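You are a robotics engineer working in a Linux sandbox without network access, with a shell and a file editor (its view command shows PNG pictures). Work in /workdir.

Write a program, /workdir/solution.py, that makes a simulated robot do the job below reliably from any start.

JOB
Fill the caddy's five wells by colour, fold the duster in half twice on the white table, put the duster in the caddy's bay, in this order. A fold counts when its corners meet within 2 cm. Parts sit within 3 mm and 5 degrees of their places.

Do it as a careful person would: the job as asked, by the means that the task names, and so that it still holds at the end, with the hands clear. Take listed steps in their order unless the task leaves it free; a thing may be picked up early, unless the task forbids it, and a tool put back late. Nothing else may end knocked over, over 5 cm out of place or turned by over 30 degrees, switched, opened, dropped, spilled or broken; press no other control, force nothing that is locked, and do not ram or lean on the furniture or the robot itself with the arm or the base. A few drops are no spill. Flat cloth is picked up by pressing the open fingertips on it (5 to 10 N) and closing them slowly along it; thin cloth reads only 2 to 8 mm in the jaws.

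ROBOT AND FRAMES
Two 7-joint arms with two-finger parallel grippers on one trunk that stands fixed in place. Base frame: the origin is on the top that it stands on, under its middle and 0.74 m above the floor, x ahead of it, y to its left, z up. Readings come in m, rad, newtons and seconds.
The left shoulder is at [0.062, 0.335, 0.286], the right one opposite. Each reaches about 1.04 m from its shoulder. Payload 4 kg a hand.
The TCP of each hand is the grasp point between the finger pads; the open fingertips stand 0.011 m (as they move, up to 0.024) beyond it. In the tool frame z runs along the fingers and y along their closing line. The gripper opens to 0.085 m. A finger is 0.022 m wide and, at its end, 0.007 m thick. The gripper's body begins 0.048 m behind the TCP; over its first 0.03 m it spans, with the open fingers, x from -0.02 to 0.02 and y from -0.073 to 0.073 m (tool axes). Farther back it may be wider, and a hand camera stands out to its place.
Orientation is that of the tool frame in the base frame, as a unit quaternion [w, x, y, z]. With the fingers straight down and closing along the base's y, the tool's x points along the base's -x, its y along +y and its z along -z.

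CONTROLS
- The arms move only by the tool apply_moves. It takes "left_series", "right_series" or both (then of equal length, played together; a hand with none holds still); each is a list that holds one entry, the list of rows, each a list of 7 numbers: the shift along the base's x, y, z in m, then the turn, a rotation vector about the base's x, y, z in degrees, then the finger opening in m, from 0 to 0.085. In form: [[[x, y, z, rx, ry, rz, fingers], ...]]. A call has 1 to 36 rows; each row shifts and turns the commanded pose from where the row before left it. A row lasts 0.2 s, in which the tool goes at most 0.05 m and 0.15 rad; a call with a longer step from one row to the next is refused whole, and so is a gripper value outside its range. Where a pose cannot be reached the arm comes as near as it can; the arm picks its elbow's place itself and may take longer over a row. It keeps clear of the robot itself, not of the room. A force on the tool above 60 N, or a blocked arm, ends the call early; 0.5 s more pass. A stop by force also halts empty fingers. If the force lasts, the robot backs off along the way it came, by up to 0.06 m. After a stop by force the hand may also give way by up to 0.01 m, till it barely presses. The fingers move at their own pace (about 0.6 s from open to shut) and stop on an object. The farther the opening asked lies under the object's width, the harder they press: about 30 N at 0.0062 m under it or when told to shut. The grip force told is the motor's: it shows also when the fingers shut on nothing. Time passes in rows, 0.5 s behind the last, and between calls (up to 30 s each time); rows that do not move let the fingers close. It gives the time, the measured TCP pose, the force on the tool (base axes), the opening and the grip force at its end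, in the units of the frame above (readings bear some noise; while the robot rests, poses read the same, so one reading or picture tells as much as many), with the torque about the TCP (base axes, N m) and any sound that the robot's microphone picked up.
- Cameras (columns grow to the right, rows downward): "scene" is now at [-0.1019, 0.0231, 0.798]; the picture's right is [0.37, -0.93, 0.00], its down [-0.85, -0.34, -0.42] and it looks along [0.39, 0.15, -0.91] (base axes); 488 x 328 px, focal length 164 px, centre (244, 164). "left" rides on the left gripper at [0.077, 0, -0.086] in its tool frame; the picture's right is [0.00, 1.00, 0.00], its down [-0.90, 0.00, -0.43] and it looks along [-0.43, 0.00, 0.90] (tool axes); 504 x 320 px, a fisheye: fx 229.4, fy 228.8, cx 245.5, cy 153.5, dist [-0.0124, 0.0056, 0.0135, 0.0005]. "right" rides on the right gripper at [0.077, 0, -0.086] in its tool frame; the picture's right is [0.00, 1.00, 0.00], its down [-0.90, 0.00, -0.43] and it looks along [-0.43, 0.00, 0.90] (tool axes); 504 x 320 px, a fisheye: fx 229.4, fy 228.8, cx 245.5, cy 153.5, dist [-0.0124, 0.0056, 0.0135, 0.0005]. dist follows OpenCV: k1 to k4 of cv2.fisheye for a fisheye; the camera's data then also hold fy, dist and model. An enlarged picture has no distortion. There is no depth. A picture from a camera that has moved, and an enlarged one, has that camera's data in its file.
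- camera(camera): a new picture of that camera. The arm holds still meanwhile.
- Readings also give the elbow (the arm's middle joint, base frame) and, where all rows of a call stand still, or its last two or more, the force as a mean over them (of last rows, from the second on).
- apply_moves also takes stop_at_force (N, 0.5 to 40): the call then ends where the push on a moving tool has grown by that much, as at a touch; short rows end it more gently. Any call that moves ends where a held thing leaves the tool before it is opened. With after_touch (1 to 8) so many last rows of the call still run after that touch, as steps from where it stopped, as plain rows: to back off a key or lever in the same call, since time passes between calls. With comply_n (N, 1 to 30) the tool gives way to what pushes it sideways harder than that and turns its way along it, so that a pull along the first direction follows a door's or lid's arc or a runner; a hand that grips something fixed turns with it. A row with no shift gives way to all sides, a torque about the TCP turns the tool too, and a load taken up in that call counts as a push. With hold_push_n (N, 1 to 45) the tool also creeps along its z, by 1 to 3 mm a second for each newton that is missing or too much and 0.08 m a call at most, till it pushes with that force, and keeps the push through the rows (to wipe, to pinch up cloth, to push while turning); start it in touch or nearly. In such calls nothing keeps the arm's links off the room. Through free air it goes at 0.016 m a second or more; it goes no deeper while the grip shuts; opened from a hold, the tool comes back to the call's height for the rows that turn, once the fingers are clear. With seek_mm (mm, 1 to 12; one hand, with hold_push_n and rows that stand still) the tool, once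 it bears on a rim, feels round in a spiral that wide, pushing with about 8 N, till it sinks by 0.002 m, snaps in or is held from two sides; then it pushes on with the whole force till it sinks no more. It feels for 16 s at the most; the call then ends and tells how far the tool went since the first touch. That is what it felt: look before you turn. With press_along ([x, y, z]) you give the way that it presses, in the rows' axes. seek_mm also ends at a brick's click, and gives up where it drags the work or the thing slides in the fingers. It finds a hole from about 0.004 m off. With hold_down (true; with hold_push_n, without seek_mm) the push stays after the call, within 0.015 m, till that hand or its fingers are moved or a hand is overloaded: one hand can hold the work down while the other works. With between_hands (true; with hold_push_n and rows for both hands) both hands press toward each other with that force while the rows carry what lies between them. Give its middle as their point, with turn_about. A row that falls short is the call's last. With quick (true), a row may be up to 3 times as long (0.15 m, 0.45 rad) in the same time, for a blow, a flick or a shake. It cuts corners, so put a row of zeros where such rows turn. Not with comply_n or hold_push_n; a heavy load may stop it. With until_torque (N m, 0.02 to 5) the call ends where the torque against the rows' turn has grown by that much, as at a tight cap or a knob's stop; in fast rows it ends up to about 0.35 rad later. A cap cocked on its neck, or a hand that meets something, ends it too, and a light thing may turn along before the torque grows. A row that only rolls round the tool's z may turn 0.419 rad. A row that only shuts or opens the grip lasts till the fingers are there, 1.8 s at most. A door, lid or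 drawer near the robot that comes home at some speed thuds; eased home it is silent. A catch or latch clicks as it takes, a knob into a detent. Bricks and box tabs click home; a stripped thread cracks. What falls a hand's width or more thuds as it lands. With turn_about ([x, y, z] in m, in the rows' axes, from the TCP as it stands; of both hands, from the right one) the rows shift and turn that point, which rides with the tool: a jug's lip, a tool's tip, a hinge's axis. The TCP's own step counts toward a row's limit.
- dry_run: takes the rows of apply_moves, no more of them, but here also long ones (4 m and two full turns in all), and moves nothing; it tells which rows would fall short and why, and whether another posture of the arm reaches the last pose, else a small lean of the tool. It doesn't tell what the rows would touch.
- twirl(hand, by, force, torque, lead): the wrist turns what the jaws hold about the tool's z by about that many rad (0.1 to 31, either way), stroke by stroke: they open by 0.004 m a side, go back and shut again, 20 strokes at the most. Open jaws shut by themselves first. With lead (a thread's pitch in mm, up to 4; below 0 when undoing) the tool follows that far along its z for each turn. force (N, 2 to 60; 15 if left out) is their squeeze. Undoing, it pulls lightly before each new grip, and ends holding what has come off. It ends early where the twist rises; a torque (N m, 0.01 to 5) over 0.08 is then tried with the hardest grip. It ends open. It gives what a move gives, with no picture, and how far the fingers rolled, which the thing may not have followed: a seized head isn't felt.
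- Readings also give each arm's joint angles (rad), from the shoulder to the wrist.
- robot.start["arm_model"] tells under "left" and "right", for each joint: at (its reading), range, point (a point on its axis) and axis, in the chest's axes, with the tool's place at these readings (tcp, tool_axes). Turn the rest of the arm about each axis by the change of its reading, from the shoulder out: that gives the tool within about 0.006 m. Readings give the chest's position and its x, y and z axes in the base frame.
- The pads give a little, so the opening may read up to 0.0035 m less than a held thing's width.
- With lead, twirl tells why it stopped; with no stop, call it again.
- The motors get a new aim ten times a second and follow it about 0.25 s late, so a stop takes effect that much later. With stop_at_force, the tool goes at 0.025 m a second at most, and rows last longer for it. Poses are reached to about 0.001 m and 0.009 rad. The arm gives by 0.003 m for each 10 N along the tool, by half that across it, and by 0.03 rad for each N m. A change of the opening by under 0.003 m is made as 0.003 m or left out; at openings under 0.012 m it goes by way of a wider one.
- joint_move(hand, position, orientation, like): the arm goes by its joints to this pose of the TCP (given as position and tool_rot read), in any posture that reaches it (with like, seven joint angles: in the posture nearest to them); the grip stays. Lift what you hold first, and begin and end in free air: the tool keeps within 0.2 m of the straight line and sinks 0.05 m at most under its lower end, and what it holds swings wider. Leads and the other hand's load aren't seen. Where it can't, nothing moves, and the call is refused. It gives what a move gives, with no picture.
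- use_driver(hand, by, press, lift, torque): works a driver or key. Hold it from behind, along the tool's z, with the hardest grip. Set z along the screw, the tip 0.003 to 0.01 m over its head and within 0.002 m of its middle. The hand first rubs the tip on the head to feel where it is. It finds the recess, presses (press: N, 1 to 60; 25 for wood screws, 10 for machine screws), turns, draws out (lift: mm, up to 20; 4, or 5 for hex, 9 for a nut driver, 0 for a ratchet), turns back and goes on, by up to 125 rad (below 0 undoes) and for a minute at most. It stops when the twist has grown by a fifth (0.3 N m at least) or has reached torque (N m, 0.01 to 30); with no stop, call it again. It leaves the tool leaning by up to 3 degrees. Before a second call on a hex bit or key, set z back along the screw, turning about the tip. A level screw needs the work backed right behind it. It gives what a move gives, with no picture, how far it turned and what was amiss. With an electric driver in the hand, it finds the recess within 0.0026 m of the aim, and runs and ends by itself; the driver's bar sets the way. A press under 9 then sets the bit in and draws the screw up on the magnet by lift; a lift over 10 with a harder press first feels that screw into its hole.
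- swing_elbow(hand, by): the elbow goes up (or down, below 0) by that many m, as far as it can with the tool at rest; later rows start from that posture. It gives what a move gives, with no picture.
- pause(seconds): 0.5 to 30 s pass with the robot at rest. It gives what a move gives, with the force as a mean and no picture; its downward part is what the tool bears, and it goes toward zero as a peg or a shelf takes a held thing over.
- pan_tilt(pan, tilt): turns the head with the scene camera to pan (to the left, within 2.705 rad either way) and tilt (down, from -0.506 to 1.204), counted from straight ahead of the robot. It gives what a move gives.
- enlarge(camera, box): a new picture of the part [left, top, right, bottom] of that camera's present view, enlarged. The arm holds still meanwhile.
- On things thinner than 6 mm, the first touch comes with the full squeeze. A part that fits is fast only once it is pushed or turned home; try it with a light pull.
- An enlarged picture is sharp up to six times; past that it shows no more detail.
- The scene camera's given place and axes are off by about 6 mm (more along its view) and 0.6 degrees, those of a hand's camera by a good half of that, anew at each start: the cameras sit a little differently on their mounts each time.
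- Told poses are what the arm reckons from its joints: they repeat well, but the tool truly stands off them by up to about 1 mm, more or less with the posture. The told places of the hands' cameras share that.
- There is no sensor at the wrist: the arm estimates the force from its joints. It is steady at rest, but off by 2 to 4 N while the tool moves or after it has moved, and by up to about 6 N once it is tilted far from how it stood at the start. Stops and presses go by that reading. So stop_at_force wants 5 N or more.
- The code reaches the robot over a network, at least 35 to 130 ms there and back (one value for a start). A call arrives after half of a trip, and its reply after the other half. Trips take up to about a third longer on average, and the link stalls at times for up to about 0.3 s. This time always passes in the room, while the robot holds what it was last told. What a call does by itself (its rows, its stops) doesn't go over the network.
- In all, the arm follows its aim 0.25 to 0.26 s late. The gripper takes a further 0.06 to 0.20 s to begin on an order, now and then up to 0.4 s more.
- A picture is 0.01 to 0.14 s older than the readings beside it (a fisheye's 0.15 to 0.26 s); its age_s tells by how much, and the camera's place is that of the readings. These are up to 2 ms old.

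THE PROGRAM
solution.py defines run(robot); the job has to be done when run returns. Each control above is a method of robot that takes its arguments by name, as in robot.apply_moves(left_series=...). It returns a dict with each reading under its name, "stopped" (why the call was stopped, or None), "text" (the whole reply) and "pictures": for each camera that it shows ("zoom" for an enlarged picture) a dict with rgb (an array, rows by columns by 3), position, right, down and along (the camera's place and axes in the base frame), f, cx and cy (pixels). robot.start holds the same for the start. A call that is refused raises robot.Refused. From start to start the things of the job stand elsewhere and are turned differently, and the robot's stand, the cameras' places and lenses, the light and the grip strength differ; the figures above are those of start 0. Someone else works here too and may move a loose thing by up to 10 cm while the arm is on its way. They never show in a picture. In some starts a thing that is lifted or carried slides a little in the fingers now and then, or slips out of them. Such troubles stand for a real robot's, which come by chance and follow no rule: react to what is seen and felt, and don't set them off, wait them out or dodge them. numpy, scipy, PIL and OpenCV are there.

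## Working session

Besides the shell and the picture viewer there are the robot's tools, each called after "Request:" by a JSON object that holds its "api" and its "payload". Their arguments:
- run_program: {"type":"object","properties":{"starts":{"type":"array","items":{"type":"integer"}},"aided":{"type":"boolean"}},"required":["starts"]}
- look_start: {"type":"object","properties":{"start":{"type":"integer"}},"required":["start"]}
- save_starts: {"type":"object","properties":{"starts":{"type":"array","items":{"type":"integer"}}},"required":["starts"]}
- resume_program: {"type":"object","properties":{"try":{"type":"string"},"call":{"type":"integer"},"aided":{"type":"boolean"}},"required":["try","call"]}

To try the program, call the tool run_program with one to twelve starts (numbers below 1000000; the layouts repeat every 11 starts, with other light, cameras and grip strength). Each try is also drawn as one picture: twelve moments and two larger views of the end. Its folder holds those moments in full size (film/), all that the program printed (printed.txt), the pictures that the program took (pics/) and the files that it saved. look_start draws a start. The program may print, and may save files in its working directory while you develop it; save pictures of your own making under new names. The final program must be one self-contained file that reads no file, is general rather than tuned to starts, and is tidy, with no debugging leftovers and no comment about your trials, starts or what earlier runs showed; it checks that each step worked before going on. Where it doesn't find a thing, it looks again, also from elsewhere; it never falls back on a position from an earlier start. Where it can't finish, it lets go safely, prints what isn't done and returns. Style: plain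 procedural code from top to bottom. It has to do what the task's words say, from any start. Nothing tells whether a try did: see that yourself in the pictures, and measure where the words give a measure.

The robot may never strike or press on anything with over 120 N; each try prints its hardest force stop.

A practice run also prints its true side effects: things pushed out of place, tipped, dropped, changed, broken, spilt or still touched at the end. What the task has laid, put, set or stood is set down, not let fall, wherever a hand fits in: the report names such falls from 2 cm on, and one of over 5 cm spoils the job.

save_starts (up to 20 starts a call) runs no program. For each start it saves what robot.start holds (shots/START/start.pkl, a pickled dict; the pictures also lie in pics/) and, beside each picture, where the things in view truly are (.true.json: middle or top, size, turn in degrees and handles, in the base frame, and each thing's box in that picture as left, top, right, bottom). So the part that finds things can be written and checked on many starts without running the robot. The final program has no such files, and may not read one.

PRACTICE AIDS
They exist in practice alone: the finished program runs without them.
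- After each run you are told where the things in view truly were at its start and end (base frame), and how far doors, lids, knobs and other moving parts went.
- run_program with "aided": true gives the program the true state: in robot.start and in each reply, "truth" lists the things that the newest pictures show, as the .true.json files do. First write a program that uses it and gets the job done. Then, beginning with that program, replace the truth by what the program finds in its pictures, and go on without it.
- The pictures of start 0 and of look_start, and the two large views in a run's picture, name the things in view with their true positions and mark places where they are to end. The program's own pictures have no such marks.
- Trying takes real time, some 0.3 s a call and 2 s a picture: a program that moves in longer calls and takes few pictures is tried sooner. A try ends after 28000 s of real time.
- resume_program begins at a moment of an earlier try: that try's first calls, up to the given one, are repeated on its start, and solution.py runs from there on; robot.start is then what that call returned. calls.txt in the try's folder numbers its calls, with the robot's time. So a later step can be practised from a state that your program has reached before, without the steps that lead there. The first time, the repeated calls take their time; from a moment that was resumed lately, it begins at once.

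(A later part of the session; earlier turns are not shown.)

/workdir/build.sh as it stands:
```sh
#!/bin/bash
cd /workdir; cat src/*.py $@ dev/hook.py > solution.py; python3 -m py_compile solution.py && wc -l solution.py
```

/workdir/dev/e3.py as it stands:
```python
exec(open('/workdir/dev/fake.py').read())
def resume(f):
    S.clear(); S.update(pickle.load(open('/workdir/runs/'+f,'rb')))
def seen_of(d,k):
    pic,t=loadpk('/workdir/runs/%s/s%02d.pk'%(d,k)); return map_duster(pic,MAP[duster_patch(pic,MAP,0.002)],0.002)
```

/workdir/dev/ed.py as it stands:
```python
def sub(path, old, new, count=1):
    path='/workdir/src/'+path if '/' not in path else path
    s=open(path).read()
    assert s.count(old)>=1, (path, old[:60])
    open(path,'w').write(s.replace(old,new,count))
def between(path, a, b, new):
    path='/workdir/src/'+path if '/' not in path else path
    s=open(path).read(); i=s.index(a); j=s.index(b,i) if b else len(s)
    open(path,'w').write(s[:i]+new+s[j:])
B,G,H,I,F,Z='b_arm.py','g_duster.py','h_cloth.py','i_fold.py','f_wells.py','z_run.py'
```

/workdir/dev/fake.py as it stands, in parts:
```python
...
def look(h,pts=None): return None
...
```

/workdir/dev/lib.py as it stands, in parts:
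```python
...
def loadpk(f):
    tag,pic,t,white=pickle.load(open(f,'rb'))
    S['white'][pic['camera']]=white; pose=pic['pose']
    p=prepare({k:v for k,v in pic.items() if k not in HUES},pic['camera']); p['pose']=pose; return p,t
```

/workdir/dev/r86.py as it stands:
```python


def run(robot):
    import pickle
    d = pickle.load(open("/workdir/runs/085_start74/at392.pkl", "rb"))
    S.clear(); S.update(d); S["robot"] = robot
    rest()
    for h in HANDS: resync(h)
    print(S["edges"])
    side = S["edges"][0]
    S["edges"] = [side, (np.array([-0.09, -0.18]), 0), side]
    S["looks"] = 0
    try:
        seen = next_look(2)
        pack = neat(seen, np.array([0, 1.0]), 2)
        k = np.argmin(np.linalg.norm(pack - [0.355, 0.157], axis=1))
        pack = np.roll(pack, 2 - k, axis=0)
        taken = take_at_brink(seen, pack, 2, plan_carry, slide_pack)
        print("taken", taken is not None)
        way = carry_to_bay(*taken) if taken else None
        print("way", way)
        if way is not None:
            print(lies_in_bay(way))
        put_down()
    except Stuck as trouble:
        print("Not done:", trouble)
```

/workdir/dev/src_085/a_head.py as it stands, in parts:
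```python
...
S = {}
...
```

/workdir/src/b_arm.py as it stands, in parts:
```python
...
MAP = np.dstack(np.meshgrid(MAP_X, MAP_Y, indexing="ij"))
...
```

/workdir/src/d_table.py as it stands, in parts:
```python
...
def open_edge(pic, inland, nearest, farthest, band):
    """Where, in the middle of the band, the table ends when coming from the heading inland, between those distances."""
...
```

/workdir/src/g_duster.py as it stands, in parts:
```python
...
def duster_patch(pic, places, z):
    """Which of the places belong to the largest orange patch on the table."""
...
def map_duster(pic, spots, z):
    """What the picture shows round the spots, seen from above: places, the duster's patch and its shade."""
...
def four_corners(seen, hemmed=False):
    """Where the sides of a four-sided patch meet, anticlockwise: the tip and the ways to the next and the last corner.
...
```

```bash
cd /workdir; sed -n 1,100p src/d_table.py; python3 - <<'EOF'
s=open('/workdir/dev/r86.py').read()
s=s.replace('''    S["edges"] = [side, (np.array([-0.09, -0.18]), 0), side]
''','''    pic = look("scene", [[x, y, 0] for x in (-0.2, 0.8) for y in (-0.75, 0.75)])
    S["edges"] = [side, (open_edge(pic, 0, 0.04, 0.25, np.sign(-90) * np.array([0.1, 0.26])), 0), side]
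    print(S["edges"])
''')
open('/workdir/dev/r86.py','w').write(s)
EOF
./build.sh dev/r86.py
```

```text
# ---------------------------------------------------------------- the table and what stands on it

LEAFLET = (0.42, 0.134, 0.265)  # the length of its sloping face, how far back the top edge is, and how high


def obstacles(but=None, duster=True):
    """What the tools have to keep clear of, as rows (x, y, radius, height)."""
    rows = [S["tall"], S["heap"]] if duster else [S["tall"]]
    if S["wells"]:
        rows.append(bay_walls())
    for part in PARTS:
        colour = part["colour"]
        if colour in S["wells"]:
            top = WELL_FLOOR + part["height"] if colour in S["filled"] else WELL_TOP
            rows.append([[*S["wells"][colour], part["radius"] + 0.005, top]])
        if colour in S["loose"] and colour != but:
            foot, axis = S["loose"][colour]
            top = part["height"] if axis[2] > 0.7 else 2 * part["radius"]
            rows.append([[*(foot + axis * part["height"] * t)[:2], part["radius"], top] for t in (0, 0.5, 1)])
    return np.vstack(rows)


def robot_feet():
    """Where the post and the arms stand on the table, as rows (x, y, radius)."""
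    return np.array([[0.01, 0, 0.05]] + [[*shoulder[:2], 0.05] for shoulder in S["shoulder"].values()])


def note_heap(pic):
    """Notes where the duster lies, as a thing to keep clear of."""
    cells = MAP[::2, ::2]
    seen = from_above(pic, colour_map(pic, "orange"), cells, 0.025) > 0.5
    places = cells[seen & (cells[..., 0] > -0.1) & (cells[..., 0] < 0.55) & (np.abs(cells[..., 1]) < 0.45)]
    S["heap"] = np.column_stack([places, np.full(len(places), 0.012), np.full(len(places), 0.075)])


def on_leaflet(stands, spots):
    """Points of the leaflet's face for its stands (x, y, heading); spots are (across, up), 0 to 1 on the face."""
    stands = np.atleast_2d(stands)
    front = toward(stands[:, 2]).T[:, None]
    across, up = spots[:, :1] - 0.5, spots[:, 1:]
    flat = stands[:, None, :2] + front * LEAFLET[1] * (0.5 - up) + front[..., ::-1] * [-1, 1] * LEAFLET[0] * across
    return np.concatenate([flat, np.broadcast_to(LEAFLET[2] * up, flat.shape[:2] + (1,))], axis=2)


def find_leaflet(pic, value):
    """Where the leaflet stands (x, y, the heading of its face), by its print and then by its outline."""
    paper = ndimage.grey_closing(value, 9)
    plain = ndimage.minimum_filter(pic["hsv"][..., 1], 9) < 0.13
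    printed = (paper - value > 0.1 * paper) & (paper > 0.78) & plain & (ndimage.maximum_filter(colour_map(pic, "orange"), 7) < 0.3)
    dense = np.clip(ndimage.uniform_filter(printed.astype(float), 11) / 0.15, 0, 1)
    inside = np.array(list(itertools.product(np.linspace(0.06, 0.94, 7), np.linspace(0.1, 0.9, 4))))
    rim = np.array([spot for t in np.linspace(0.04, 0.96, 16) for spot in ((t, 0), (t, 1), (0, t), (1, t))])
    outward = ((rim == 1) * 1.0 - (rim == 0)) / [LEAFLET[0], LEAFLET[2]]

    def shown(image, stands, spots):
        return sample(image, project(pic, on_leaflet(stands, spots)))

    def edges(stand):
        steps = [shown(value, stand, rim + outward * d) for d in (-0.004, 0.004)]
        return np.sqrt(np.minimum(np.abs(steps[0] - steps[1]), 0.25)).mean()

    stands = np.array([(x, y, turn + 180 * (x > 0.2)) for x in np.arange(-0.25, 0.56, 0.02)
                       for y in np.arange(-0.7, 0.71, 0.03) for turn in range(-56, 57, 8)])
    scores = shown(dense, stands, inside).mean(1) - shown(dense, stands, (rim + 0.04 * outward)[::5]).mean(1)
    rough = stands[np.argmax(scores)]
    near = rough + list(itertools.product(np.arange(-0.03, 0.031, 0.006), np.arange(-0.04, 0.041, 0.008), range(-8, 9, 2)))
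    stand, clear = climb(edges, max(near, key=edges), [0.003, 0.004, 1])
    trace("leaflet", rough, scores.max(), stand, clear)
    return stand if scores.max() > 0.35 else None


def open_edge(pic, inland, nearest, farthest, band):
    """Where, in the middle of the band, the table ends when coming from the heading inland, between those distances."""
    steps, way = np.arange(nearest, farthest, 0.001), toward(inland)
    places = -steps[:, None, None] * way + np.linspace(*band, 25)[:, None] * np.abs(left_of(way))
    value = np.log(from_above(pic, pic["hsv"][..., 2] * (1 - pic["hsv"][..., 1]), places, outside=np.nan) + 0.05)
    fall = np.clip(np.nan_to_num(value[:-12] - value[12:]), -0.5, 0.5).mean(1)
    return places[np.argmax(ndimage.gaussian_filter1d(fall, 3)) + 6].mean(0)


def survey_table(pic):
    """Finds the table's far edge, a wall behind it if there is one, and the standing leaflet."""
    pic["pose"] = camera_pose(pic)
    note_heap(pic)
    places = np.dstack(np.meshgrid(np.arange(0.1, 0.85, 0.0025), np.arange(-0.25, 0.25, 0.0025), indexing="ij"))
    x = places[..., 0]
    saturation, value = (from_above(pic, pic["hsv"][..., k], places) for k in (1, 2))
    white = np.median(value[(x < 0.35) & (saturation < 0.15)])
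    duster = (from_above(pic, colour_map(pic, "orange"), places) > 0.3) & (x < 0.4)
    top = ((saturation < 0.15) & (value > 0.7 * white) | duster).mean(1)
    S["edge"] = x[np.argmax((top < 0.4) & (x[:, 0] > 0.3)), 0] - 0.005

    board = ndimage.grey_closing(value, 9)
    wall = (board - value > 0.13 * board)[(x > S["edge"] + 0.1) & (value > 0)].mean() > 0.03
    rows = [[S["edge"] + 0.015, y, 0.015, 1.0] for y in np.arange(-0.9, 0.9, 0.02)] if wall else []
    S["wall"], S["leaflet"] = wall, find_leaflet(pic, pic["hsv"][..., 2] / white)
    if S["leaflet"] is not None:
        spots = np.array(list(itertools.product(np.linspace(0, 1, 22), np.linspace(-0.04, 1, 14))))
        spots = np.vstack([spots, [(t, up) for t in np.linspace(0, 1, 22) for up in (1.2, 1.4)]])
        rows += [[x, y, 0.006, min(z + 0.02, 0.275)] for x, y, z in on_leaflet(S["leaflet"], spots)[0]]
3050 solution.py
```

Request:
{"api": "resume_program", "payload": {"try": "085_start74", "call": 392, "aided": true}}

```text
start 74: the program crashed; ended at 621 s after 4 calls; force stops 0; side effects: none; picture: runs/086_start74/film.png
truly, at the start (base frame, m): glue stick middle [0.052, 0.071, 0.046], turned -71.0 degrees; oil bottle middle [0.038, -0.105, 0.044], turned -138.0 degrees; nozzle tube middle [0.018, 0.173, 0.031], turned 85.0 degrees; paste bottle middle [0.144, 0.093, 0.035], turned 139.0 degrees; grease pot middle [0.166, 0.221, 0.025], turned -125.0 degrees; duster middle [0.181, -0.198, 0.018], its own corners [[0.146, -0.193, 0.001], [0.191, -0.289, 0.001], [0.112, -0.189, 0.016], [0.256, -0.068, 0.001]], 21% lying open; white table top [0.26, -0.25, 0.0], turned 90.0 degrees; caddy's bay top [0.078, -0.575, 0.004], turned 90.0 degrees; leaflet middle [0.414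, -0.446, 0.133], turned -83.0 degrees; care caddy middle [0.11, -0.575, 0.011], turned -90.0 degrees
truly, at the end (base frame, m): glue stick middle [0.215, -0.487, 0.05], turned 138.0 degrees; oil bottle middle [0.216, -0.53, 0.048], turned 124.0 degrees; nozzle tube middle [0.215, -0.572, 0.035], turned 35.0 degrees; paste bottle middle [0.216, -0.613, 0.039], turned 120.0 degrees; grease pot middle [0.216, -0.658, 0.029], turned -144.0 degrees; duster middle [0.425, 0.233, 0.006], its own corners [[0.345, 0.162, 0.003], [0.369, 0.155, 0.001], [0.355, 0.162, 0.008], [0.352, 0.151, 0.002]], 27% lying open; white table top [0.26, -0.25, 0.0], turned 90.0 degrees; caddy's bay top [0.078, -0.575, 0.004], turned 90.0 degrees; leaflet middle [0.414, -0.446, 0.133], turned -83.0 degrees; care caddy middle [0.11, -0.575, 0.011], turned -90.0 degrees
[(array([0.385, 0.451]), -90)]
[(array([0.385, 0.451]), -90), (array([-0.089, -0.18 ]), 0), (array([0.385, 0.451]), -90)]
Traceback (most recent call last):
  File "solution.py", line 3009, in run
    _run(_Robot(robot))
    ~~~~^^^^^^^^^^^^^^^
  File "solution.py", line 2940, in run
    k = np.argmin(np.linalg.norm(pack - [0.355, 0.157], axis=1))
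                                 ~~~~~^~~~~~~~~~~~~~~~
TypeError: unsupported operand type(s) for -: 'NoneType' and 'list'
```

```bash
cd /workdir; cat runs/086_start74/log.txt; sed -i 's/pack = neat(seen, np.array(\[0, 1.0\]), 2)/pack = folded_corners(seen, np.array([0, 1.0]))/' dev/r86.py; ./build.sh dev/r86.py; python3 - <<'EOF'
exec(open('/workdir/dev/e3.py').read())
resume('085_start74/at392.pkl')
pic,t=loadpk('/workdir/runs/086_start74/s01.pk'); seen=map_duster(pic,MAP[duster_patch(pic,MAP,0.008)],0.008)
print(four_corners(seen))
EOF
```

```text
[4 621s] TRUE 1 seen [[345, 162, 3], [369, 155, 1], [355, 162, 8], [352, 151, 2]] 0.27 dist [11, 13, 13, 17, 17, 25]
[4 621s] round 2 0.2731 []
[4 621s] neat 2 [0.1745 0.1601 0.1598 0.1469] 0.2731
[4 621s] END wall 776.8511 cpu 1.5146
3050 solution.py
[{'tip': array([0.345, 0.153]), 'ways': [array([1.   , 0.015]), array([-0.064,  0.998])]}, {'tip': array([0.504, 0.167]), 'ways': [array([0., 1.]), array([-0.987, -0.161])]}, {'tip': array([0.514, 0.314]), 'ways': [array([-1., -0.]), array([-0.133, -0.991])]}, {'tip': array([0.339, 0.313]), 'ways': [array([ 0., -1.]), array([1., 0.])]}]
```

View /workdir/runs/086_start74/s01_seen.png

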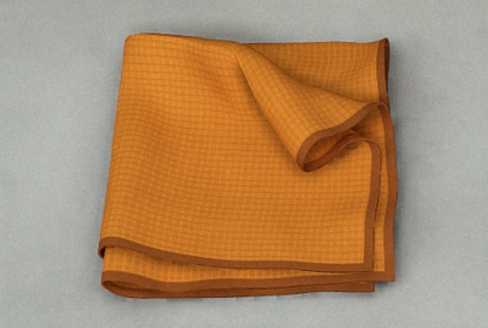

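Request:
{"api": "resume_program", "payload": {"try": "085_start74", "call": 392, "aided": true}}

```text
start 74: the program ran to its end; ended at 759 s after 76 calls; force stops 0; side effects: none; picture: runs/087_start74/film.png
truly, at the start (base frame, m): glue stick middle [0.052, 0.071, 0.046], turned -71.0 degrees; oil bottle middle [0.038, -0.105, 0.044], turned -138.0 degrees; nozzle tube middle [0.018, 0.173, 0.031], turned 85.0 degrees; paste bottle middle [0.144, 0.093, 0.035], turned 139.0 degrees; grease pot middle [0.166, 0.221, 0.025], turned -125.0 degrees; duster middle [0.181, -0.198, 0.018], its own corners [[0.146, -0.193, 0.001], [0.191, -0.289, 0.001], [0.112, -0.189, 0.016], [0.256, -0.068, 0.001]], 21% lying open; white table top [0.26, -0.25, 0.0], turned 90.0 degrees; caddy's bay top [0.078, -0.575, 0.004], turned 90.0 degrees; leaflet middle [0.414, -0.446, 0.133], turned -83.0 degrees; care caddy middle [0.11, -0.575, 0.011], turned -90.0 degrees
truly, at the end (base frame, m): glue stick middle [0.215, -0.487, 0.05], turned 138.0 degrees; oil bottle middle [0.216, -0.53, 0.048], turned 124.0 degrees; nozzle tube middle [0.215, -0.572, 0.035], turned 35.0 degrees; paste bottle middle [0.216, -0.613, 0.039], turned 120.0 degrees; grease pot middle [0.216, -0.658, 0.029], turned -144.0 degrees; duster middle [0.078, -0.578, 0.013], its own corners [[0.15, -0.653, 0.007], [0.154, -0.637, 0.005], [0.144, -0.642, 0.011], [0.161, -0.645, 0.008]], 25% lying open; white table top [0.26, -0.25, 0.0], turned 90.0 degrees; caddy's bay top [0.078, -0.575, 0.004], turned 90.0 degrees; leaflet middle [0.414, -0.446, 0.133], turned -83.0 degrees; care caddy middle [0.11, -0.575, 0.011], turned -90.0 degrees
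[(array([0.385, 0.451]), -90)]
[(array([0.385, 0.451]), -90), (array([-0.089, -0.18 ]), 0), (array([0.385, 0.451]), -90)]
taken True
way [ 0.71   -0.7042]
False
```

```bash
cd /workdir; cat runs/087_start74/log.txt | cut -c1-260
```

```text
[4 621s] TRUE 1 seen [[345, 162, 3], [369, 155, 1], [355, 162, 8], [352, 151, 2]] 0.27 dist [11, 13, 13, 17, 17, 25]
[4 621s] round 2 0.273 []
[4 621s] slide left [  0.4253   0.2368   0.02   -29.3108   0.       0.       0.07  ] [  0.11    -0.14     0.02   -77.8797   0.       0.       0.07  ] [ 0.11 -0.14]
[7 628s] unmoved 0 5810
[15 654s] unwind left [0.346, -0.384, 0.897, 1.808, 0.417, 1.457, -0.792] True [-1.068, -0.159, -0.056, 1.782, 0.042, 1.347, -0.304]
[17 654s] TRUE 2 seen [[1, -132, 3], [14, -154, 1], [9, -139, 8], [-2, -144, 2]] 0.27 dist [12, 12, 13, 17, 19, 26]
[17 654s] round 2 0.2651 []
[17 654s] refit [ 0.1115 -0.1423  1.8157] [0.0013 0.0036 0.0079] [[0.228, -0.153], [0.108, -0.027], [-0.005, -0.141], [0.115, -0.247]]
[17 654s] slide left [ 0.1192 -0.1422  0.02    0.3432 20.      0.      0.07  ] [ 0.0048 -0.1852  0.02   -1.6547 20.      0.      0.07  ] [-0.0028 -0.185 ]
[20 660s] unmoved 0 5171
[24 668s] elbow left [0.0882 0.0429 0.5924] [0.212, 0.0489, 0.56]
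[29 676s] TRUE 3 seen [[-111, -168, 2], [-100, -191, 1], [-104, -176, 7], [-115, -180, 2]] 0.27 dist [12, 13, 13, 17, 19, 26]
[29 676s] round 2 0.2639 []
[29 676s] refit [-0.0016 -0.1824 -0.0221] [0.0015 0.0043 0.0079] [[0.115, -0.196], [-0.003, -0.067], [-0.118, -0.179], [-0.0, -0.287]]
[33 686s] unmoved 0 6244
[35 689s] TRUE 4 under [[-109, -167, 13], [-99, -191, 6], [-103, -175, 13], [-114, -179, 16]] 0.27 dist [10, 12, 13, 18, 22, 27]
[37 693s] taken 0.0045
[38 693s] TRUE 5 taken [[-110, -166, 16], [-99, -191, 9], [-105, -175, 14], [-115, -178, 20]] 0.27 dist [10, 12, 14, 18, 23, 28]
[38 693s] fold 3 55 0
[39 693s] TRUE 6 seen [[-110, -166, 16], [-99, -191, 9], [-105, -175, 14], [-115, -178, 20]] 0.27 dist [10, 12, 14, 18, 23, 28]
[39 693s] refit [-0.0067 -0.1803  1.9125] [0.0013 0.0023 0.0061] [[0.11, -0.19], [-0.012, -0.065], [-0.123, -0.181], [-0.002, -0.285]]
[39 693s] bite 0.0279
[44 711s] over the bay [ 0.71   -0.7042] 0.0032 [   0.1396   -0.6385    0.0467 -134.7666    0.      -35.        0.    ]
[45 711s] caddy stays 0.8739
[47 716s] TRUE 7 laid [[126, -649, 43], [141, -624, 33], [135, -634, 40], [139, -640, 47]] 0.24 dist [10, 14, 16, 18, 21, 31]
[52 722s] caddy stays 0.8448
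[53 722s] TRUE 8 seen [[147, -659, 9], [152, -641, 5], [145, -641, 12], [158, -648, 11]] 0.26 dist [10, 11, 15, 16, 18, 19]
[53 722s] neat 2 [0.1574 0.1349 0.1657 0.1609] 0.2588
[53 722s] in bay 1.0 [ 0.0005 -0.0016]
[57 727s] TRUE 9 seen [[147, -659, 9], [152, -641, 5], [145, -641, 12], [158, -648, 11]] 0.26 dist [10, 11, 15, 16, 18, 19]
[57 727s] tips [[0.1423, -0.6394], [0.1484, -0.6607], [0.1584, -0.6477]] True
[57 727s] gap 0.0222 right 180 [ 0.1548 -0.6576] [-0.696   0.7181]
[57 727s] iron [array([ 0.1548, -0.6576])] 0.054
[67 743s] caddy stays 0.8474
[68 743s] TRUE 10 seen [[150, -653, 7], [154, -637, 5], [144, -642, 11], [161, -645, 8]] 0.25 dist [11, 13, 13, 14, 17, 18]
[68 743s] neat 2 [0.16   0.1542 0.1357 0.1647] 0.258
[68 743s] in bay 1.0 [-0.0001  0.0004]
[72 747s] TRUE 11 seen [[150, -653, 7], [154, -637, 5], [144, -642, 11], [161, -645, 8]] 0.25 dist [11, 13, 13, 14, 17, 18]
[72 747s] tips [[0.1418, -0.6394], [0.15, -0.6556], [0.162, -0.6466]] True
[72 747s] gap 0.0215 right 180 [ 0.1572 -0.6528] [-0.7271  0.6865]
[72 747s] elbow right [ 0.1324 -0.5055  0.6616] [0.0119, -0.5682, 0.63]
[76 759s] unwind right [1.326, 0.223, 2.601, 1.796, -0.12, 1.367, -0.021] True [-1.056, -0.157, -0.049, 1.782, 0.047, 1.349, -0.309]
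[76 759s] END wall 230.4024 cpu 8.7634
```

View /workdir/runs/087_start74/film.png

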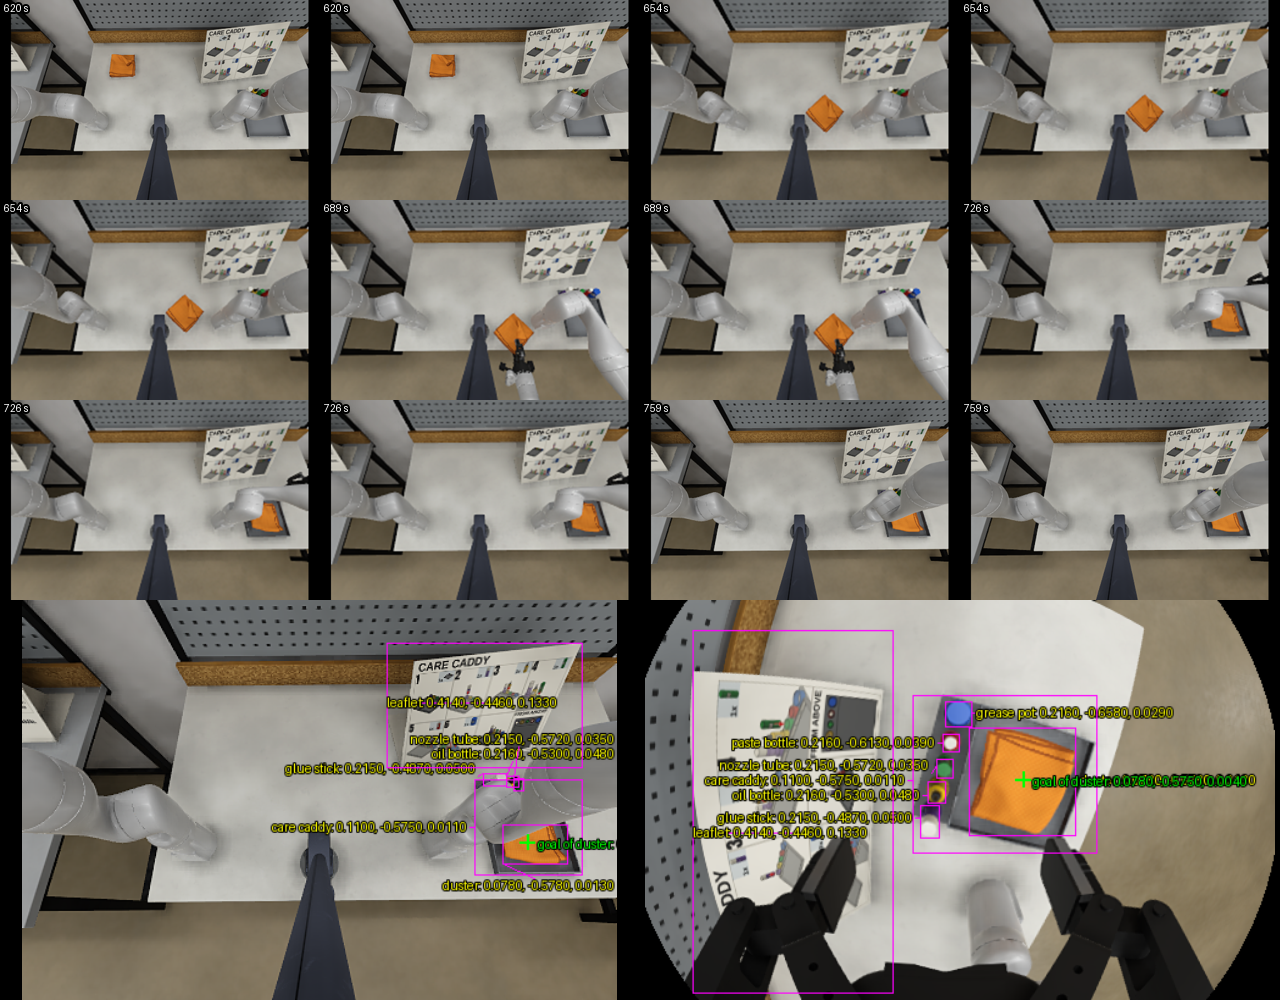

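```bash
cd /workdir; cat runs/087_start74/calls.txt | tail -80 | cut -c1-150; cat runs/087_start74/printed.txt
```

```text
389 615.2 s dry_run
390 619.9 s apply_moves
391 620.0 s enlarge
392 620.0 s enlarge
393 621.1 s pause
394 621.1 s enlarge
395 621.2 s enlarge
396 621.3 s enlarge
397 623.6 s dry_run
398 627.5 s apply_moves
399 627.6 s enlarge
400 628.6 s apply_moves
401 630.8 s apply_moves
402 635.6 s apply_moves
403 640.3 s apply_moves
404 642.0 s apply_moves
405 642.1 s dry_run
406 648.5 s apply_moves
407 653.7 s joint_move
408 653.8 s enlarge
409 653.8 s enlarge
410 654.5 s dry_run
411 660.3 s apply_moves
412 660.3 s enlarge
413 661.3 s apply_moves
414 663.4 s apply_moves
415 666.4 s apply_moves
416 667.5 s apply_moves
417 669.1 s swing_elbow
418 669.1 s dry_run
419 676.4 s apply_moves
420 676.5 s enlarge
421 676.5 s enlarge
422 677.1 s dry_run
423 682.1 s apply_moves
424 686.0 s apply_moves
425 686.0 s enlarge
426 689.0 s apply_moves
427 689.0 s camera
428 691.2 s apply_moves
429 692.7 s pause
430 692.8 s camera
431 692.9 s enlarge
432 699.2 s apply_moves
433 700.0 s dry_run
434 705.0 s apply_moves
435 709.8 s apply_moves
436 710.8 s pause
437 710.8 s camera
438 715.6 s apply_moves
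439 715.7 s camera
440 718.6 s apply_moves
441 718.7 s dry_run
442 721.2 s apply_moves
443 722.3 s pause
444 722.3 s camera
445 722.4 s enlarge
446 723.2 s dry_run
447 725.9 s apply_moves
448 727.0 s pause
449 727.0 s enlarge
450 727.3 s dry_run
451 730.2 s apply_moves
452 731.2 s apply_moves
453 732.8 s apply_moves
454 737.7 s apply_moves
455 738.9 s apply_moves
456 738.9 s dry_run
457 741.8 s apply_moves
458 742.8 s pause
459 742.9 s camera
460 742.9 s enlarge
461 743.7 s dry_run
462 745.9 s apply_moves
463 746.9 s pause
464 747.0 s enlarge
465 748.8 s swing_elbow
466 748.9 s dry_run
467 751.6 s apply_moves
468 759.1 s joint_move
[(array([0.385, 0.451]), -90)]
[(array([0.385, 0.451]), -90), (array([-0.089, -0.18 ]), 0), (array([0.385, 0.451]), -90)]
taken True
way [ 0.71   -0.7042]
False
```

```bash
cd /workdir; cat dev/seq2.py; python3 dev/seq2.py 085 70 76 79 80 | cut -c1-170
```

```text
import sys,re,glob
for d in sorted(glob.glob('runs/%s_start*'%sys.argv[1])):
    if len(sys.argv)>2 and d.split('start')[1] not in sys.argv[2:]: continue
    print('==',d)
    cur=None
    for l in open(d+'/log.txt'):
        m=re.match(r'\[(\d+) (\d+)s\] (\S+) ?(.*)',l)
        if not m: continue
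        n,t,tag,rest=m.groups()
        if tag=='TRUE' and ' seen ' in l: k=rest.split()[0]; z=[c[2] for c in eval(rest[rest.index('[['):rest.index(']]')+2])]
        if tag=='round':
            if cur: print(cur)
            p=rest.split(' ',2)
            cur='%4s s%-2s f%s %.2f %-5s z%-16s'%(t,k,p[0],float(p[1]),''.join(w[0] for w in eval(p[2])),','.join(map(str,z)))
        elif cur is None: continue
        elif tag=='sites':
            s=eval(rest[:rest.index(')]')+2]); cur+=' '+'+'.join(('c' if x[3] else '')+str(x[2]) for x in s)+(' O' if 'OVER' in rest else '')+' '+rest[rest.index(')]')+3:].split()[0][:5]
        elif tag in('iron','uncurl','stretch'): cur+=' '+tag+str(rest.count('array'))
        elif tag=='lack': cur+=' lack%.0f'%(1000*float(rest.split()[0]))
        elif tag=='pinched': cur+=' p'+'/'.join('%.1f'%(1000*x[2]) for x in eval(rest[:rest.index(']')+1]))
        elif tag=='STOP': cur+=' STOP'+rest.split()[4]
        elif tag=='fold': cur+=' FOLD'+rest[0]
        elif tag=='unmoved' and int(rest.split()[0])>=60: cur+=' MOVED'
        elif tag=='hard': cur+=' hardpark'
        elif tag=='gap': cur+=' gap'+rest.split()[0]
    print(cur)
== runs/085_start70
 243 s1  f0 0.26       z1,1,1,1          cNone None p6.0
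 287 s2  f0 0.33       z1,1,1,1          ce None p3.2
 330 s3  f0 0.59       z12,1,9,19        cC+cC 0.228 p2.1/2.8
 400 s4  f0 0.97 rhff  z3,1,4,1          cC+cC O 0.228 p3.2/2.3 STOP20
 454 s5  f0 0.63       z1,1,1,13         c45+0 O 0.126 p2.8/2.8
 505 s6  f0 0.82       z12,3,1,16        c45+0 O 0.118 p3.2/3.2
 563 s7  f0 0.70       z1,1,1,11         cNone None p0.0 p2.8
 613 s8  f0 0.49       z3,1,1,1          cr+r O 0.15 p2.3/8.7
 661 s9  f0 0.63       z3,4,1,32         0+c45 O 0.178 p2.3/2.3 hardpark
 726 s10 f0 0.76       z1,1,1,1          0+c45 O 0.148 p2.8/2.8
 784 s11 f0 0.90 ff    z2,1,4,29         cC+cC O 0.228 p2.3/2.3
 836 s12 f0 0.96 fhff  z1,1,3,31         c45+0 O 0.184 p2.3/2.8 STOP23
 890 s13 f0 0.35       z5,1,1,1          ce None p4.4
 931 s14 f0 0.28       z12,1,1,1         ce None p7.1
 972 s15 f0 0.35       z5,1,1,6          ce None p10.3
1015 s16 f0 0.51       z1,25,1,5         cr+r O 0.15 p2.1/5.3 STOP4
1066 s17 f0 0.37       z1,8,10,10        ce None p3.2 STOP3
1091 s18 f0 0.36       z1,11,1,9         ce None p2.8
1132 s19 f0 0.34       z1,1,9,8          r+cr O 0.15 p3.9/4.4
1181 s20 f0 0.47       z2,23,1,2         c0+0 0.268 p2.8/2.8
1240 s21 f0 0.40       z2,1,1,4          cr+r O 0.15 p0.0/3.7 p3.9
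1303 s22 f0 0.60       z6,23,1,2         0+0 O 0.166 p2.8/6.4 hardpark
1363 s23 f0 0.90 frfr  z10,18,2,18       lack71 stretch2
1387 s24 f0 0.95 fffr  z8,18,2,17        lack36 stretch2
1410 s25 f0 0.97 frfr  z16,18,2,17       lack12 iron2 iron2
1460 s26 f0 0.94 fffr  z16,21,2,10       lack24 iron1 iron1
1494 s27 f0 0.95 fffh  z15,20,2,12       cC+cC O 0.228 p2.8/3.2
1547 s28 f0 0.94 fffr  z4,20,1,7         lack29 stretch2
1572 s29 f0 0.97 fffr  z4,20,2,11        lack17 stretch2
1594 s30 f0 0.99 ffff  z5,20,1,11        lack13 stretch2
1619 s31 f0 0.99 ffff  z5,20,1,11        lack10 stretch2
1639 s32 f0 0.99 ffff  z5,20,2,11        lack9 stretch2
1663 s33 f0 0.99 fff   z5,20,4,10        cC+cC O 0.228 p2.8/0.0 p2.3
1722 s34 f0 0.94 fffh  z4,20,1,5         cC+cC O 0.228 p0.5/3.2 p2.8
1791 s35 f0 0.96 ffrr  z5,12,8,14        lack21 stretch2
1812 s36 f0 0.99 ffrf  z5,15,7,15        lack11 iron1 iron1
1843 s37 f0 0.99 ffrf  z5,15,5,14        lack13 iron1 iron1
1875 s38 f0 0.84       z-26,14,5,-38     cC+cC O 0.228 p2.1/2.8
1924 s39 f0 0.98 hfff  z5,8,1,17         cC+cC O 0.228 p2.8/2.8
== runs/085_start76
 235 s1  f0 0.22       z1,1,1,1          cNone None p4.4
 285 s2  f0 0.30       z1,1,4,1          cNone None p3.2
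 333 s3  f0 0.43       z1,9,1,1          cr+r O 0.15 p2.7/2.4
 384 s4  f0 0.73       z1,14,1,1         cC+cC O 0.228 p2.7/2.7 hardpark hardpark
 453 s5  f0 0.78       z2,1,1,2          cC+cC 0.228 p2.0/2.7 STOP3 hardpark hardpark
 544 s6  f0 0.99 rfff  z1,1,1,1          lack10 iron1 iron1
 578 s7  f0 0.99 rfff  z1,1,1,1          lack9 iron1 iron1
 610 s8  f0 0.99 rfff  z1,1,1,1          lack12 uncurl1 p2.4
 639 s9  f0 0.99 hfff  z1,1,1,1          cC+cC 0.228 p2.7/2.7 hardpark hardpark
 708 s10 f0 0.99 frfr  z1,1,1,1          lack15 iron2 iron2 STOP3
 753 s11 f0 0.94 fhfr  z1,1,1,1          c45+0 O 0.194 p2.0/3.2
 810 s12 f0 0.87 frf   z1,1,1,1          cC+cC 0.228
 828 s13 f0 0.87 frf   z1,1,1,1          c20+c45 O 0.210 p3.2/2.4
 885 s14 f0 0.94 hrfh  z2,3,1,1          0+c45 O 0.196 p3.2/2.7
 938 s15 f0 0.95 rffh  z1,1,1,1          cC+cC 0.228 p3.2/2.4 hardpark hardpark
1003 s16 f0 0.99 fffr  z2,1,1,1          lack10 iron1 iron1
1036 s17 f0 0.99 fffh  z2,1,1,1          cNone None p2.4
1078 s18 f0 0.50       z1,2,1,7          r+cr O 0.15 p3.2/2.4
1168 s19 f0 0.69       z1,1,1,14         cC+cC 0.228 p2.0/2.7 STOP3 hardpark hardpark
1231 s20 f0 0.36       z6,1,1,12         cr+r O 0.12 p2.7/4.4
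1288 s21 f0 0.47       z1,1,1,1          cC+cC 0.228 p3.6/1.2 p2.4 hardpark
1360 s22 f0 0.77       z1,1,1,1          0+c45 0.182 p2.0/2.0
1414 s23 f0 0.86 rfr   z3,7,1,1          c45+0 0.194 p2.4/2.4 hardpark
1479 s24 f0 0.87 hrhh  z1,1,1,10         r+cr O 0.15 p2.0/2.7
1539 s25 f0 0.96 hfrf  z3,1,1,1          cC+cC 0.228 p3.6/3.6 hardpark
1603 s26 f0 1.00 hfff  z2,1,1,1          cC+cC 0.228 p2.7/2.4 STOP29
1668 s27 f0 0.42       z1,1,16,1         r+cr 0.12 p6.4/3.2
1737 s28 f0 0.37       z1,1,21,2         ce None p8.8
1779 s29 f0 0.45       z1,19,10,2        cr+r O 0.15 p3.6/6.8
1833 s30 f0 0.56       z1,16,1,22        r+cr 0.15 p2.0/2.4
1886 s31 f0 0.81       z10,2,11,22       c45+0 0.130 p2.7/2.7
== runs/085_start79
 247 s1  f0 0.22       z1,1,1,1          ce None p4.0 hardpark
 302 s2  f0 0.32       z1,32,5,1         cNone None p8.1
 348 s3  f0 0.46       z2,1,1,13         c45+0 O 0.144 p1.9/2.8 hardpark
 415 s4  f0 0.85 rf    z1,1,1,11         cC+cC 0.228 p2.5/1.9 hardpark hardpark
 485 s5  f0 0.96 rhff  z4,1,1,4          cC+cC 0.228 p2.5/1.5 p2.5
 560 s6  f0 1.02 fffr  z1,1,1,6          lack8 iron1 iron1
 593 s7  f0 1.01 ffrr  z1,1,1,4          lack8 iron2 iron2
 636 s8  f0 1.01 ffff  z1,1,1,5          lack17 stretch2
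 658 s9  f0 1.03 ffff  z1,1,1,5          lack8 stretch2
 684 s10 f0 1.04 ffff  z1,1,1,8          lack4 FOLD1 p2.5/2.5
 736 s15 f1 0.53       z1,1,3,10         gap0.0053 gap0.0071
 767 s18 f1 0.53       z-1,-4,3,10       FOLD2
 798 s22 f2 0.26       z11,12,3,9        gap0.02 iron1 gapinf
 830 s25 f0 0.27       z7,9,2,5          ce None p3.7
 872 s26 f0 0.45       z1,1,3,6          ce None p8.4
 912 s27 f0 0.41       z1,1,1,1          ce None p6.5
 953 s28 f0 0.41       z1,1,1,4          ce None p3.7
 992 s29 f0 0.54       z1,1,1,4          r+cr O 0.15 p7.7/5.9
1050 s30 f0 0.61       z8,1,3,23         0+20 0.150 p2.5/8.1
1101 s31 f0 0.75       z1,3,1,14         cr+r O 0.15 p2.5/7.1
1160 s32 f0 0.82       z1,1,1,10         0+c45 0.116 p3.7/1.9
1212 s33 f0 0.79       z1,15,1,18        c45+0 0.148 p1.9/2.8 hardpark
1276 s34 f0 0.69       z1,3,1,14         0+c45 O 0.156 p3.7/1.9 STOP3
1339 s35 f0 0.74       z1,1,1,15         cNone None p1.5 p2.5
1390 s36 f0 0.43       z1,14,8,14        cr+r O 0.15 p7.1/0.0 p4.3
1456 s37 f0 0.69       z1,2,1,1          c45+c45 0.224 p2.5/1.9 hardpark hardpark
1522 s38 f0 0.94 rrhf  z1,1,1,14         0+c45 0.170 p2.8/1.9 STOP12
1590 s39 f0 0.32       z9,6,14,1         cNone None p2.8
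1630 s40 f0 0.48       z1,1,3,1          cC+cC 0.228 p2.5/0.0 p2.5
1693 s41 f0 0.99 rrhf  z1,4,1,14         cC+cC O 0.228 p6.8/2.5 STOP3
1752 s42 f0 1.03 ffhf  z1,6,1,14         cC+cC O 0.228 p3.1/1.5 p2.8 hardpark hardpark
1824 s43 f0 1.02 ffhf  z1,1,1,14         cC+cC O 0.228 p2.5/2.5
1877 s44 f0 1.01 ffhf  z1,4,1,15         cC+cC O 0.228 p2.5/0.0 p1.9
1934 s45 f0 1.02 ffrf  z1,5,1,15         lack10 iron1 iron1
== runs/085_start80
 265 s1  f0 0.22       z1,1,66,1         ce None p4.0
 305 s2  f0 0.45       z1,9,2,1          cr+r 0.15 p4.0/7.2
 365 s3  f0 0.59       z5,4,1,1          c45+0 O 0.150 p2.4/2.0
 418 s4  f0 0.70       z1,3,1,1          cC+cC O 0.228 p2.8/2.4
 467 s5  f0 0.90 hfff  z5,2,1,12         cC+cC O 0.228 p0.4/2.8 p2.4
 529 s6  f0 0.91 fffr  z1,2,5,12         lack57 stretch2
 555 s7  f0 0.96 fffr  z8,2,5,13         lack27 stretch2
 576 s8  f0 0.97 fffr  z9,2,5,13         lack19 iron1 iron1
 610 s9  f0 0.98 ffff  z8,2,5,14         lack16 stretch2
 633 s10 f0 0.99 ffrf  z7,2,5,13         lack12 iron1 iron1
 668 s11 f0 0.99 ffff  z7,2,4,13         lack13 stretch2
 698 s12 f0 1.00 ffff  z7,2,5,13         lack12 stretch2
 724 s13 f0 1.00 ffff  z7,2,5,13         lack5 FOLD1 p2.4/2.4
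 762 s18 f1 0.51       z1,1,7,15         gap0.004 gap0.0103
 803 s21 f1 0.51       z1,-8,-3,15      
 817 s22 f1 0.50       z1,-12,-7,15      FOLD2
 850 s26 f2 0.28       z1,10,3,3         gap0.0114
 862 s28 f2 0.28       z1,10,3,3        
 879 s29 f2 0.27       z-5,10,3,3        FOLD3 gap0.0244 iron1 gap0.0202 ce None p2.4
 995 s39 f0 0.32       z10,1,9,10        r+cr 0.15 p3.2/2.8
1059 s40 f0 0.36       z1,1,2,10         cNone None p2.8
1106 s41 f0 0.33       z3,19,1,1         cNone None p2.4
1151 s42 f0 0.43       z1,1,1,1          cr+r 0.15 p2.0/3.2
1212 s43 f0 0.78       z7,1,1,1          cC+cC 0.228 p2.8/4.4
1271 s44 f0 0.92 ffhr  z11,2,1,1         cC+cC O 0.228 p2.8/1.6
1331 s45 f0 0.37       z1,1,1,1          r+cr 0.12 p3.2/2.8
1395 s46 f0 0.43       z2,1,3,6          r+cr O 0.15 p6.0/9.2
1454 s47 f0 0.31       z1,15,1,1         ce None p4.8
1496 s48 f0 0.37       z1,24,1,2         r+cr 0.12 p3.6/4.0
1554 s49 f0 0.42       z3,1,23,1         cNone None p0.0 p2.4
1602 s50 f0 0.34       z1,1,1,7          r+cr 0.15 p0.8/2.4 p2.4
1669 s51 f0 0.48       z11,16,1,20       cr+r 0.12 p4.0/3.2
1735 s52 f0 0.45       z24,1,1,1         c45+45 O 0.122 p2.8/2.8
1793 s53 f0 0.64       z1,5,1,1          cC+cC O 0.228 p2.4/1.6
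1839 s54 f0 0.99 rffr  z2,1,6,1          lack9 iron1 iron1
1879 s55 f0 0.97 fffr  z2,1,3,1          lack15 iron1 iron1
1914 s56 f0 0.98 ffff  z2,1,4,1          lack19 stretch2
1938 s57 f0 0.99 ffff  z2,1,1,1          lack17 stretch2
1961 s58 f0 0.99 fffr  z2,1,1,1          lack4 uncurl1 p2.0
```

```bash
cd /workdir; for d in runs/08[345]_start*; do echo "$d looks $(grep -c '\] round' $d/log.txt) f1 $(grep -c 'fold 1$' $d/log.txt) f2 $(grep -c 'fold 2$' $d/log.txt) f3 $(grep -c 'fold 3' $d/log.txt) $(tail -1 $d/log.txt | cut -d' ' -f2) $(grep -h 'Not done' $d/printed.txt | cut -c50-120) $(grep TRUE $d/log.txt | tail -1 | sed 's/.*dist//')"; done
```

```text
runs/083_start40 looks 21 f1 1 f2 1 f3 1 1562s]   [4, 5, 7, 8, 10, 11]
runs/083_start41 looks 27 f1 0 f2 0 f3 0 1188s]   [307, 308, 309, 311, 434, 439]
runs/083_start42 looks 16 f1 0 f2 0 f3 0 1135s]   [51, 125, 142, 147, 147, 266]
runs/083_start43 looks 28 f1 1 f2 0 f3 0 1157s]   [4, 7, 307, 307, 313, 313]
runs/083_start44 looks 13 f1 1 f2 1 f3 1 811s]   [4, 10, 11, 13, 20, 21]
runs/083_start45 looks 13 f1 1 f2 1 f3 1 839s]   [4, 7, 10, 21, 24, 24]
runs/083_start46 looks 26 f1 0 f2 0 f3 0 1180s]   [307, 309, 314, 314, 437, 442]
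runs/083_start47 looks 20 f1 1 f2 1 f3 1 1048s]   [5, 6, 10, 15, 16, 17]
runs/083_start48 looks 17 f1 1 f2 1 f3 0 1185s]   [105, 121, 199, 289, 301, 331]
runs/083_start49 looks 17 f1 1 f2 1 f3 1 977s]   [3, 6, 6, 11, 13, 14]
runs/083_start50 looks 19 f1 1 f2 1 f3 0 1162s]   [4, 6, 17, 18, 18, 20]
runs/083_start52 looks 24 f1 1 f2 1 f3 1 1133s]   [7, 19, 21, 21, 25, 26]
runs/084_start55 looks 31 f1 2 f2 1 f3 1 1787s] y: practice time is up  [117, 171, 176, 238, 263, 267]
runs/084_start56 looks 45 f1 0 f2 0 f3 0 1680s] y: practice time is up  [295, 297, 304, 311, 420, 433]
runs/084_start57 looks 28 f1 0 f2 0 f3 0 1667s] y: practice time is up  [305, 306, 308, 311, 429, 441]
runs/084_start58 looks 30 f1 1 f2 1 f3 0 1668s] y: practice time is up  [297, 298, 313, 313, 420, 442]
runs/084_start59 looks 14 f1 1 f2 1 f3 1 887s]   [3, 7, 8, 11, 13, 16]
runs/084_start60 looks 24 f1 1 f2 1 f3 1 1350s]   [2, 9, 9, 11, 12, 12]
runs/084_start61 looks 0 f1 0 f2 0 f3 0 420s] ll is not filled, the duster is not folded in the bay. Why: the paste b 
runs/084_start62 looks 29 f1 1 f2 1 f3 1 1687s] y: practice time is up  [182, 197, 273, 294, 323, 331]
runs/084_start63 looks 28 f1 1 f2 1 f3 1 1696s] y: practice time is up  [306, 306, 310, 315, 432, 443]
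runs/084_start64 looks 34 f1 2 f2 1 f3 0 1668s] y: practice time is up  [19, 30, 55, 68, 71, 87]
runs/084_start65 looks 5 f1 0 f2 0 f3 0 504s] y: the left arm can't get out of the way  [182, 238, 244, 247, 303, 338]
runs/084_start68 looks 27 f1 0 f2 0 f3 0 1710s] y: practice time is up  [66, 104, 141, 196, 205, 246]
runs/085_start70 looks 39 f1 0 f2 0 f3 0 1978s] y: practice time is up  [261, 275, 300, 306, 382, 425]
runs/085_start71 looks 44 f1 3 f2 2 f3 2 1965s] y: practice time is up  [9, 18, 302, 304, 315, 317]
runs/085_start72 looks 14 f1 1 f2 1 f3 1 731s]   [8, 12, 14, 14, 17, 21]
runs/085_start73 looks 63 f1 0 f2 0 f3 0 1982s] y: practice time is up  [82, 128, 132, 239, 250, 363]
runs/085_start74 looks 44 f1 3 f2 2 f3 1 1984s] y: practice time is up  [4, 14, 309, 310, 314, 316]
runs/085_start75 looks 43 f1 3 f2 3 f3 2 1991s] y: practice time is up  [176, 188, 217, 235, 284, 350]
runs/085_start76 looks 31 f1 0 f2 0 f3 0 1951s] y: practice time is up  [174, 195, 202, 245, 297, 353]
runs/085_start77 looks 43 f1 3 f2 3 f3 0 1966s] y: practice time is up  [139, 143, 151, 166, 255, 289]
runs/085_start78 looks 27 f1 2 f2 2 f3 1 1293s]   [3, 5, 5, 6, 9, 9]
runs/085_start79 looks 34 f1 1 f2 1 f3 0 1970s] y: practice time is up  [298, 302, 311, 311, 417, 446]
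runs/085_start80 looks 39 f1 1 f2 1 f3 1 1997s] y: practice time is up  [288, 291, 310, 311, 404, 442]
runs/085_start85 looks 16 f1 1 f2 1 f3 1 1095s]   [4, 11, 41, 44, 51, 55]
```

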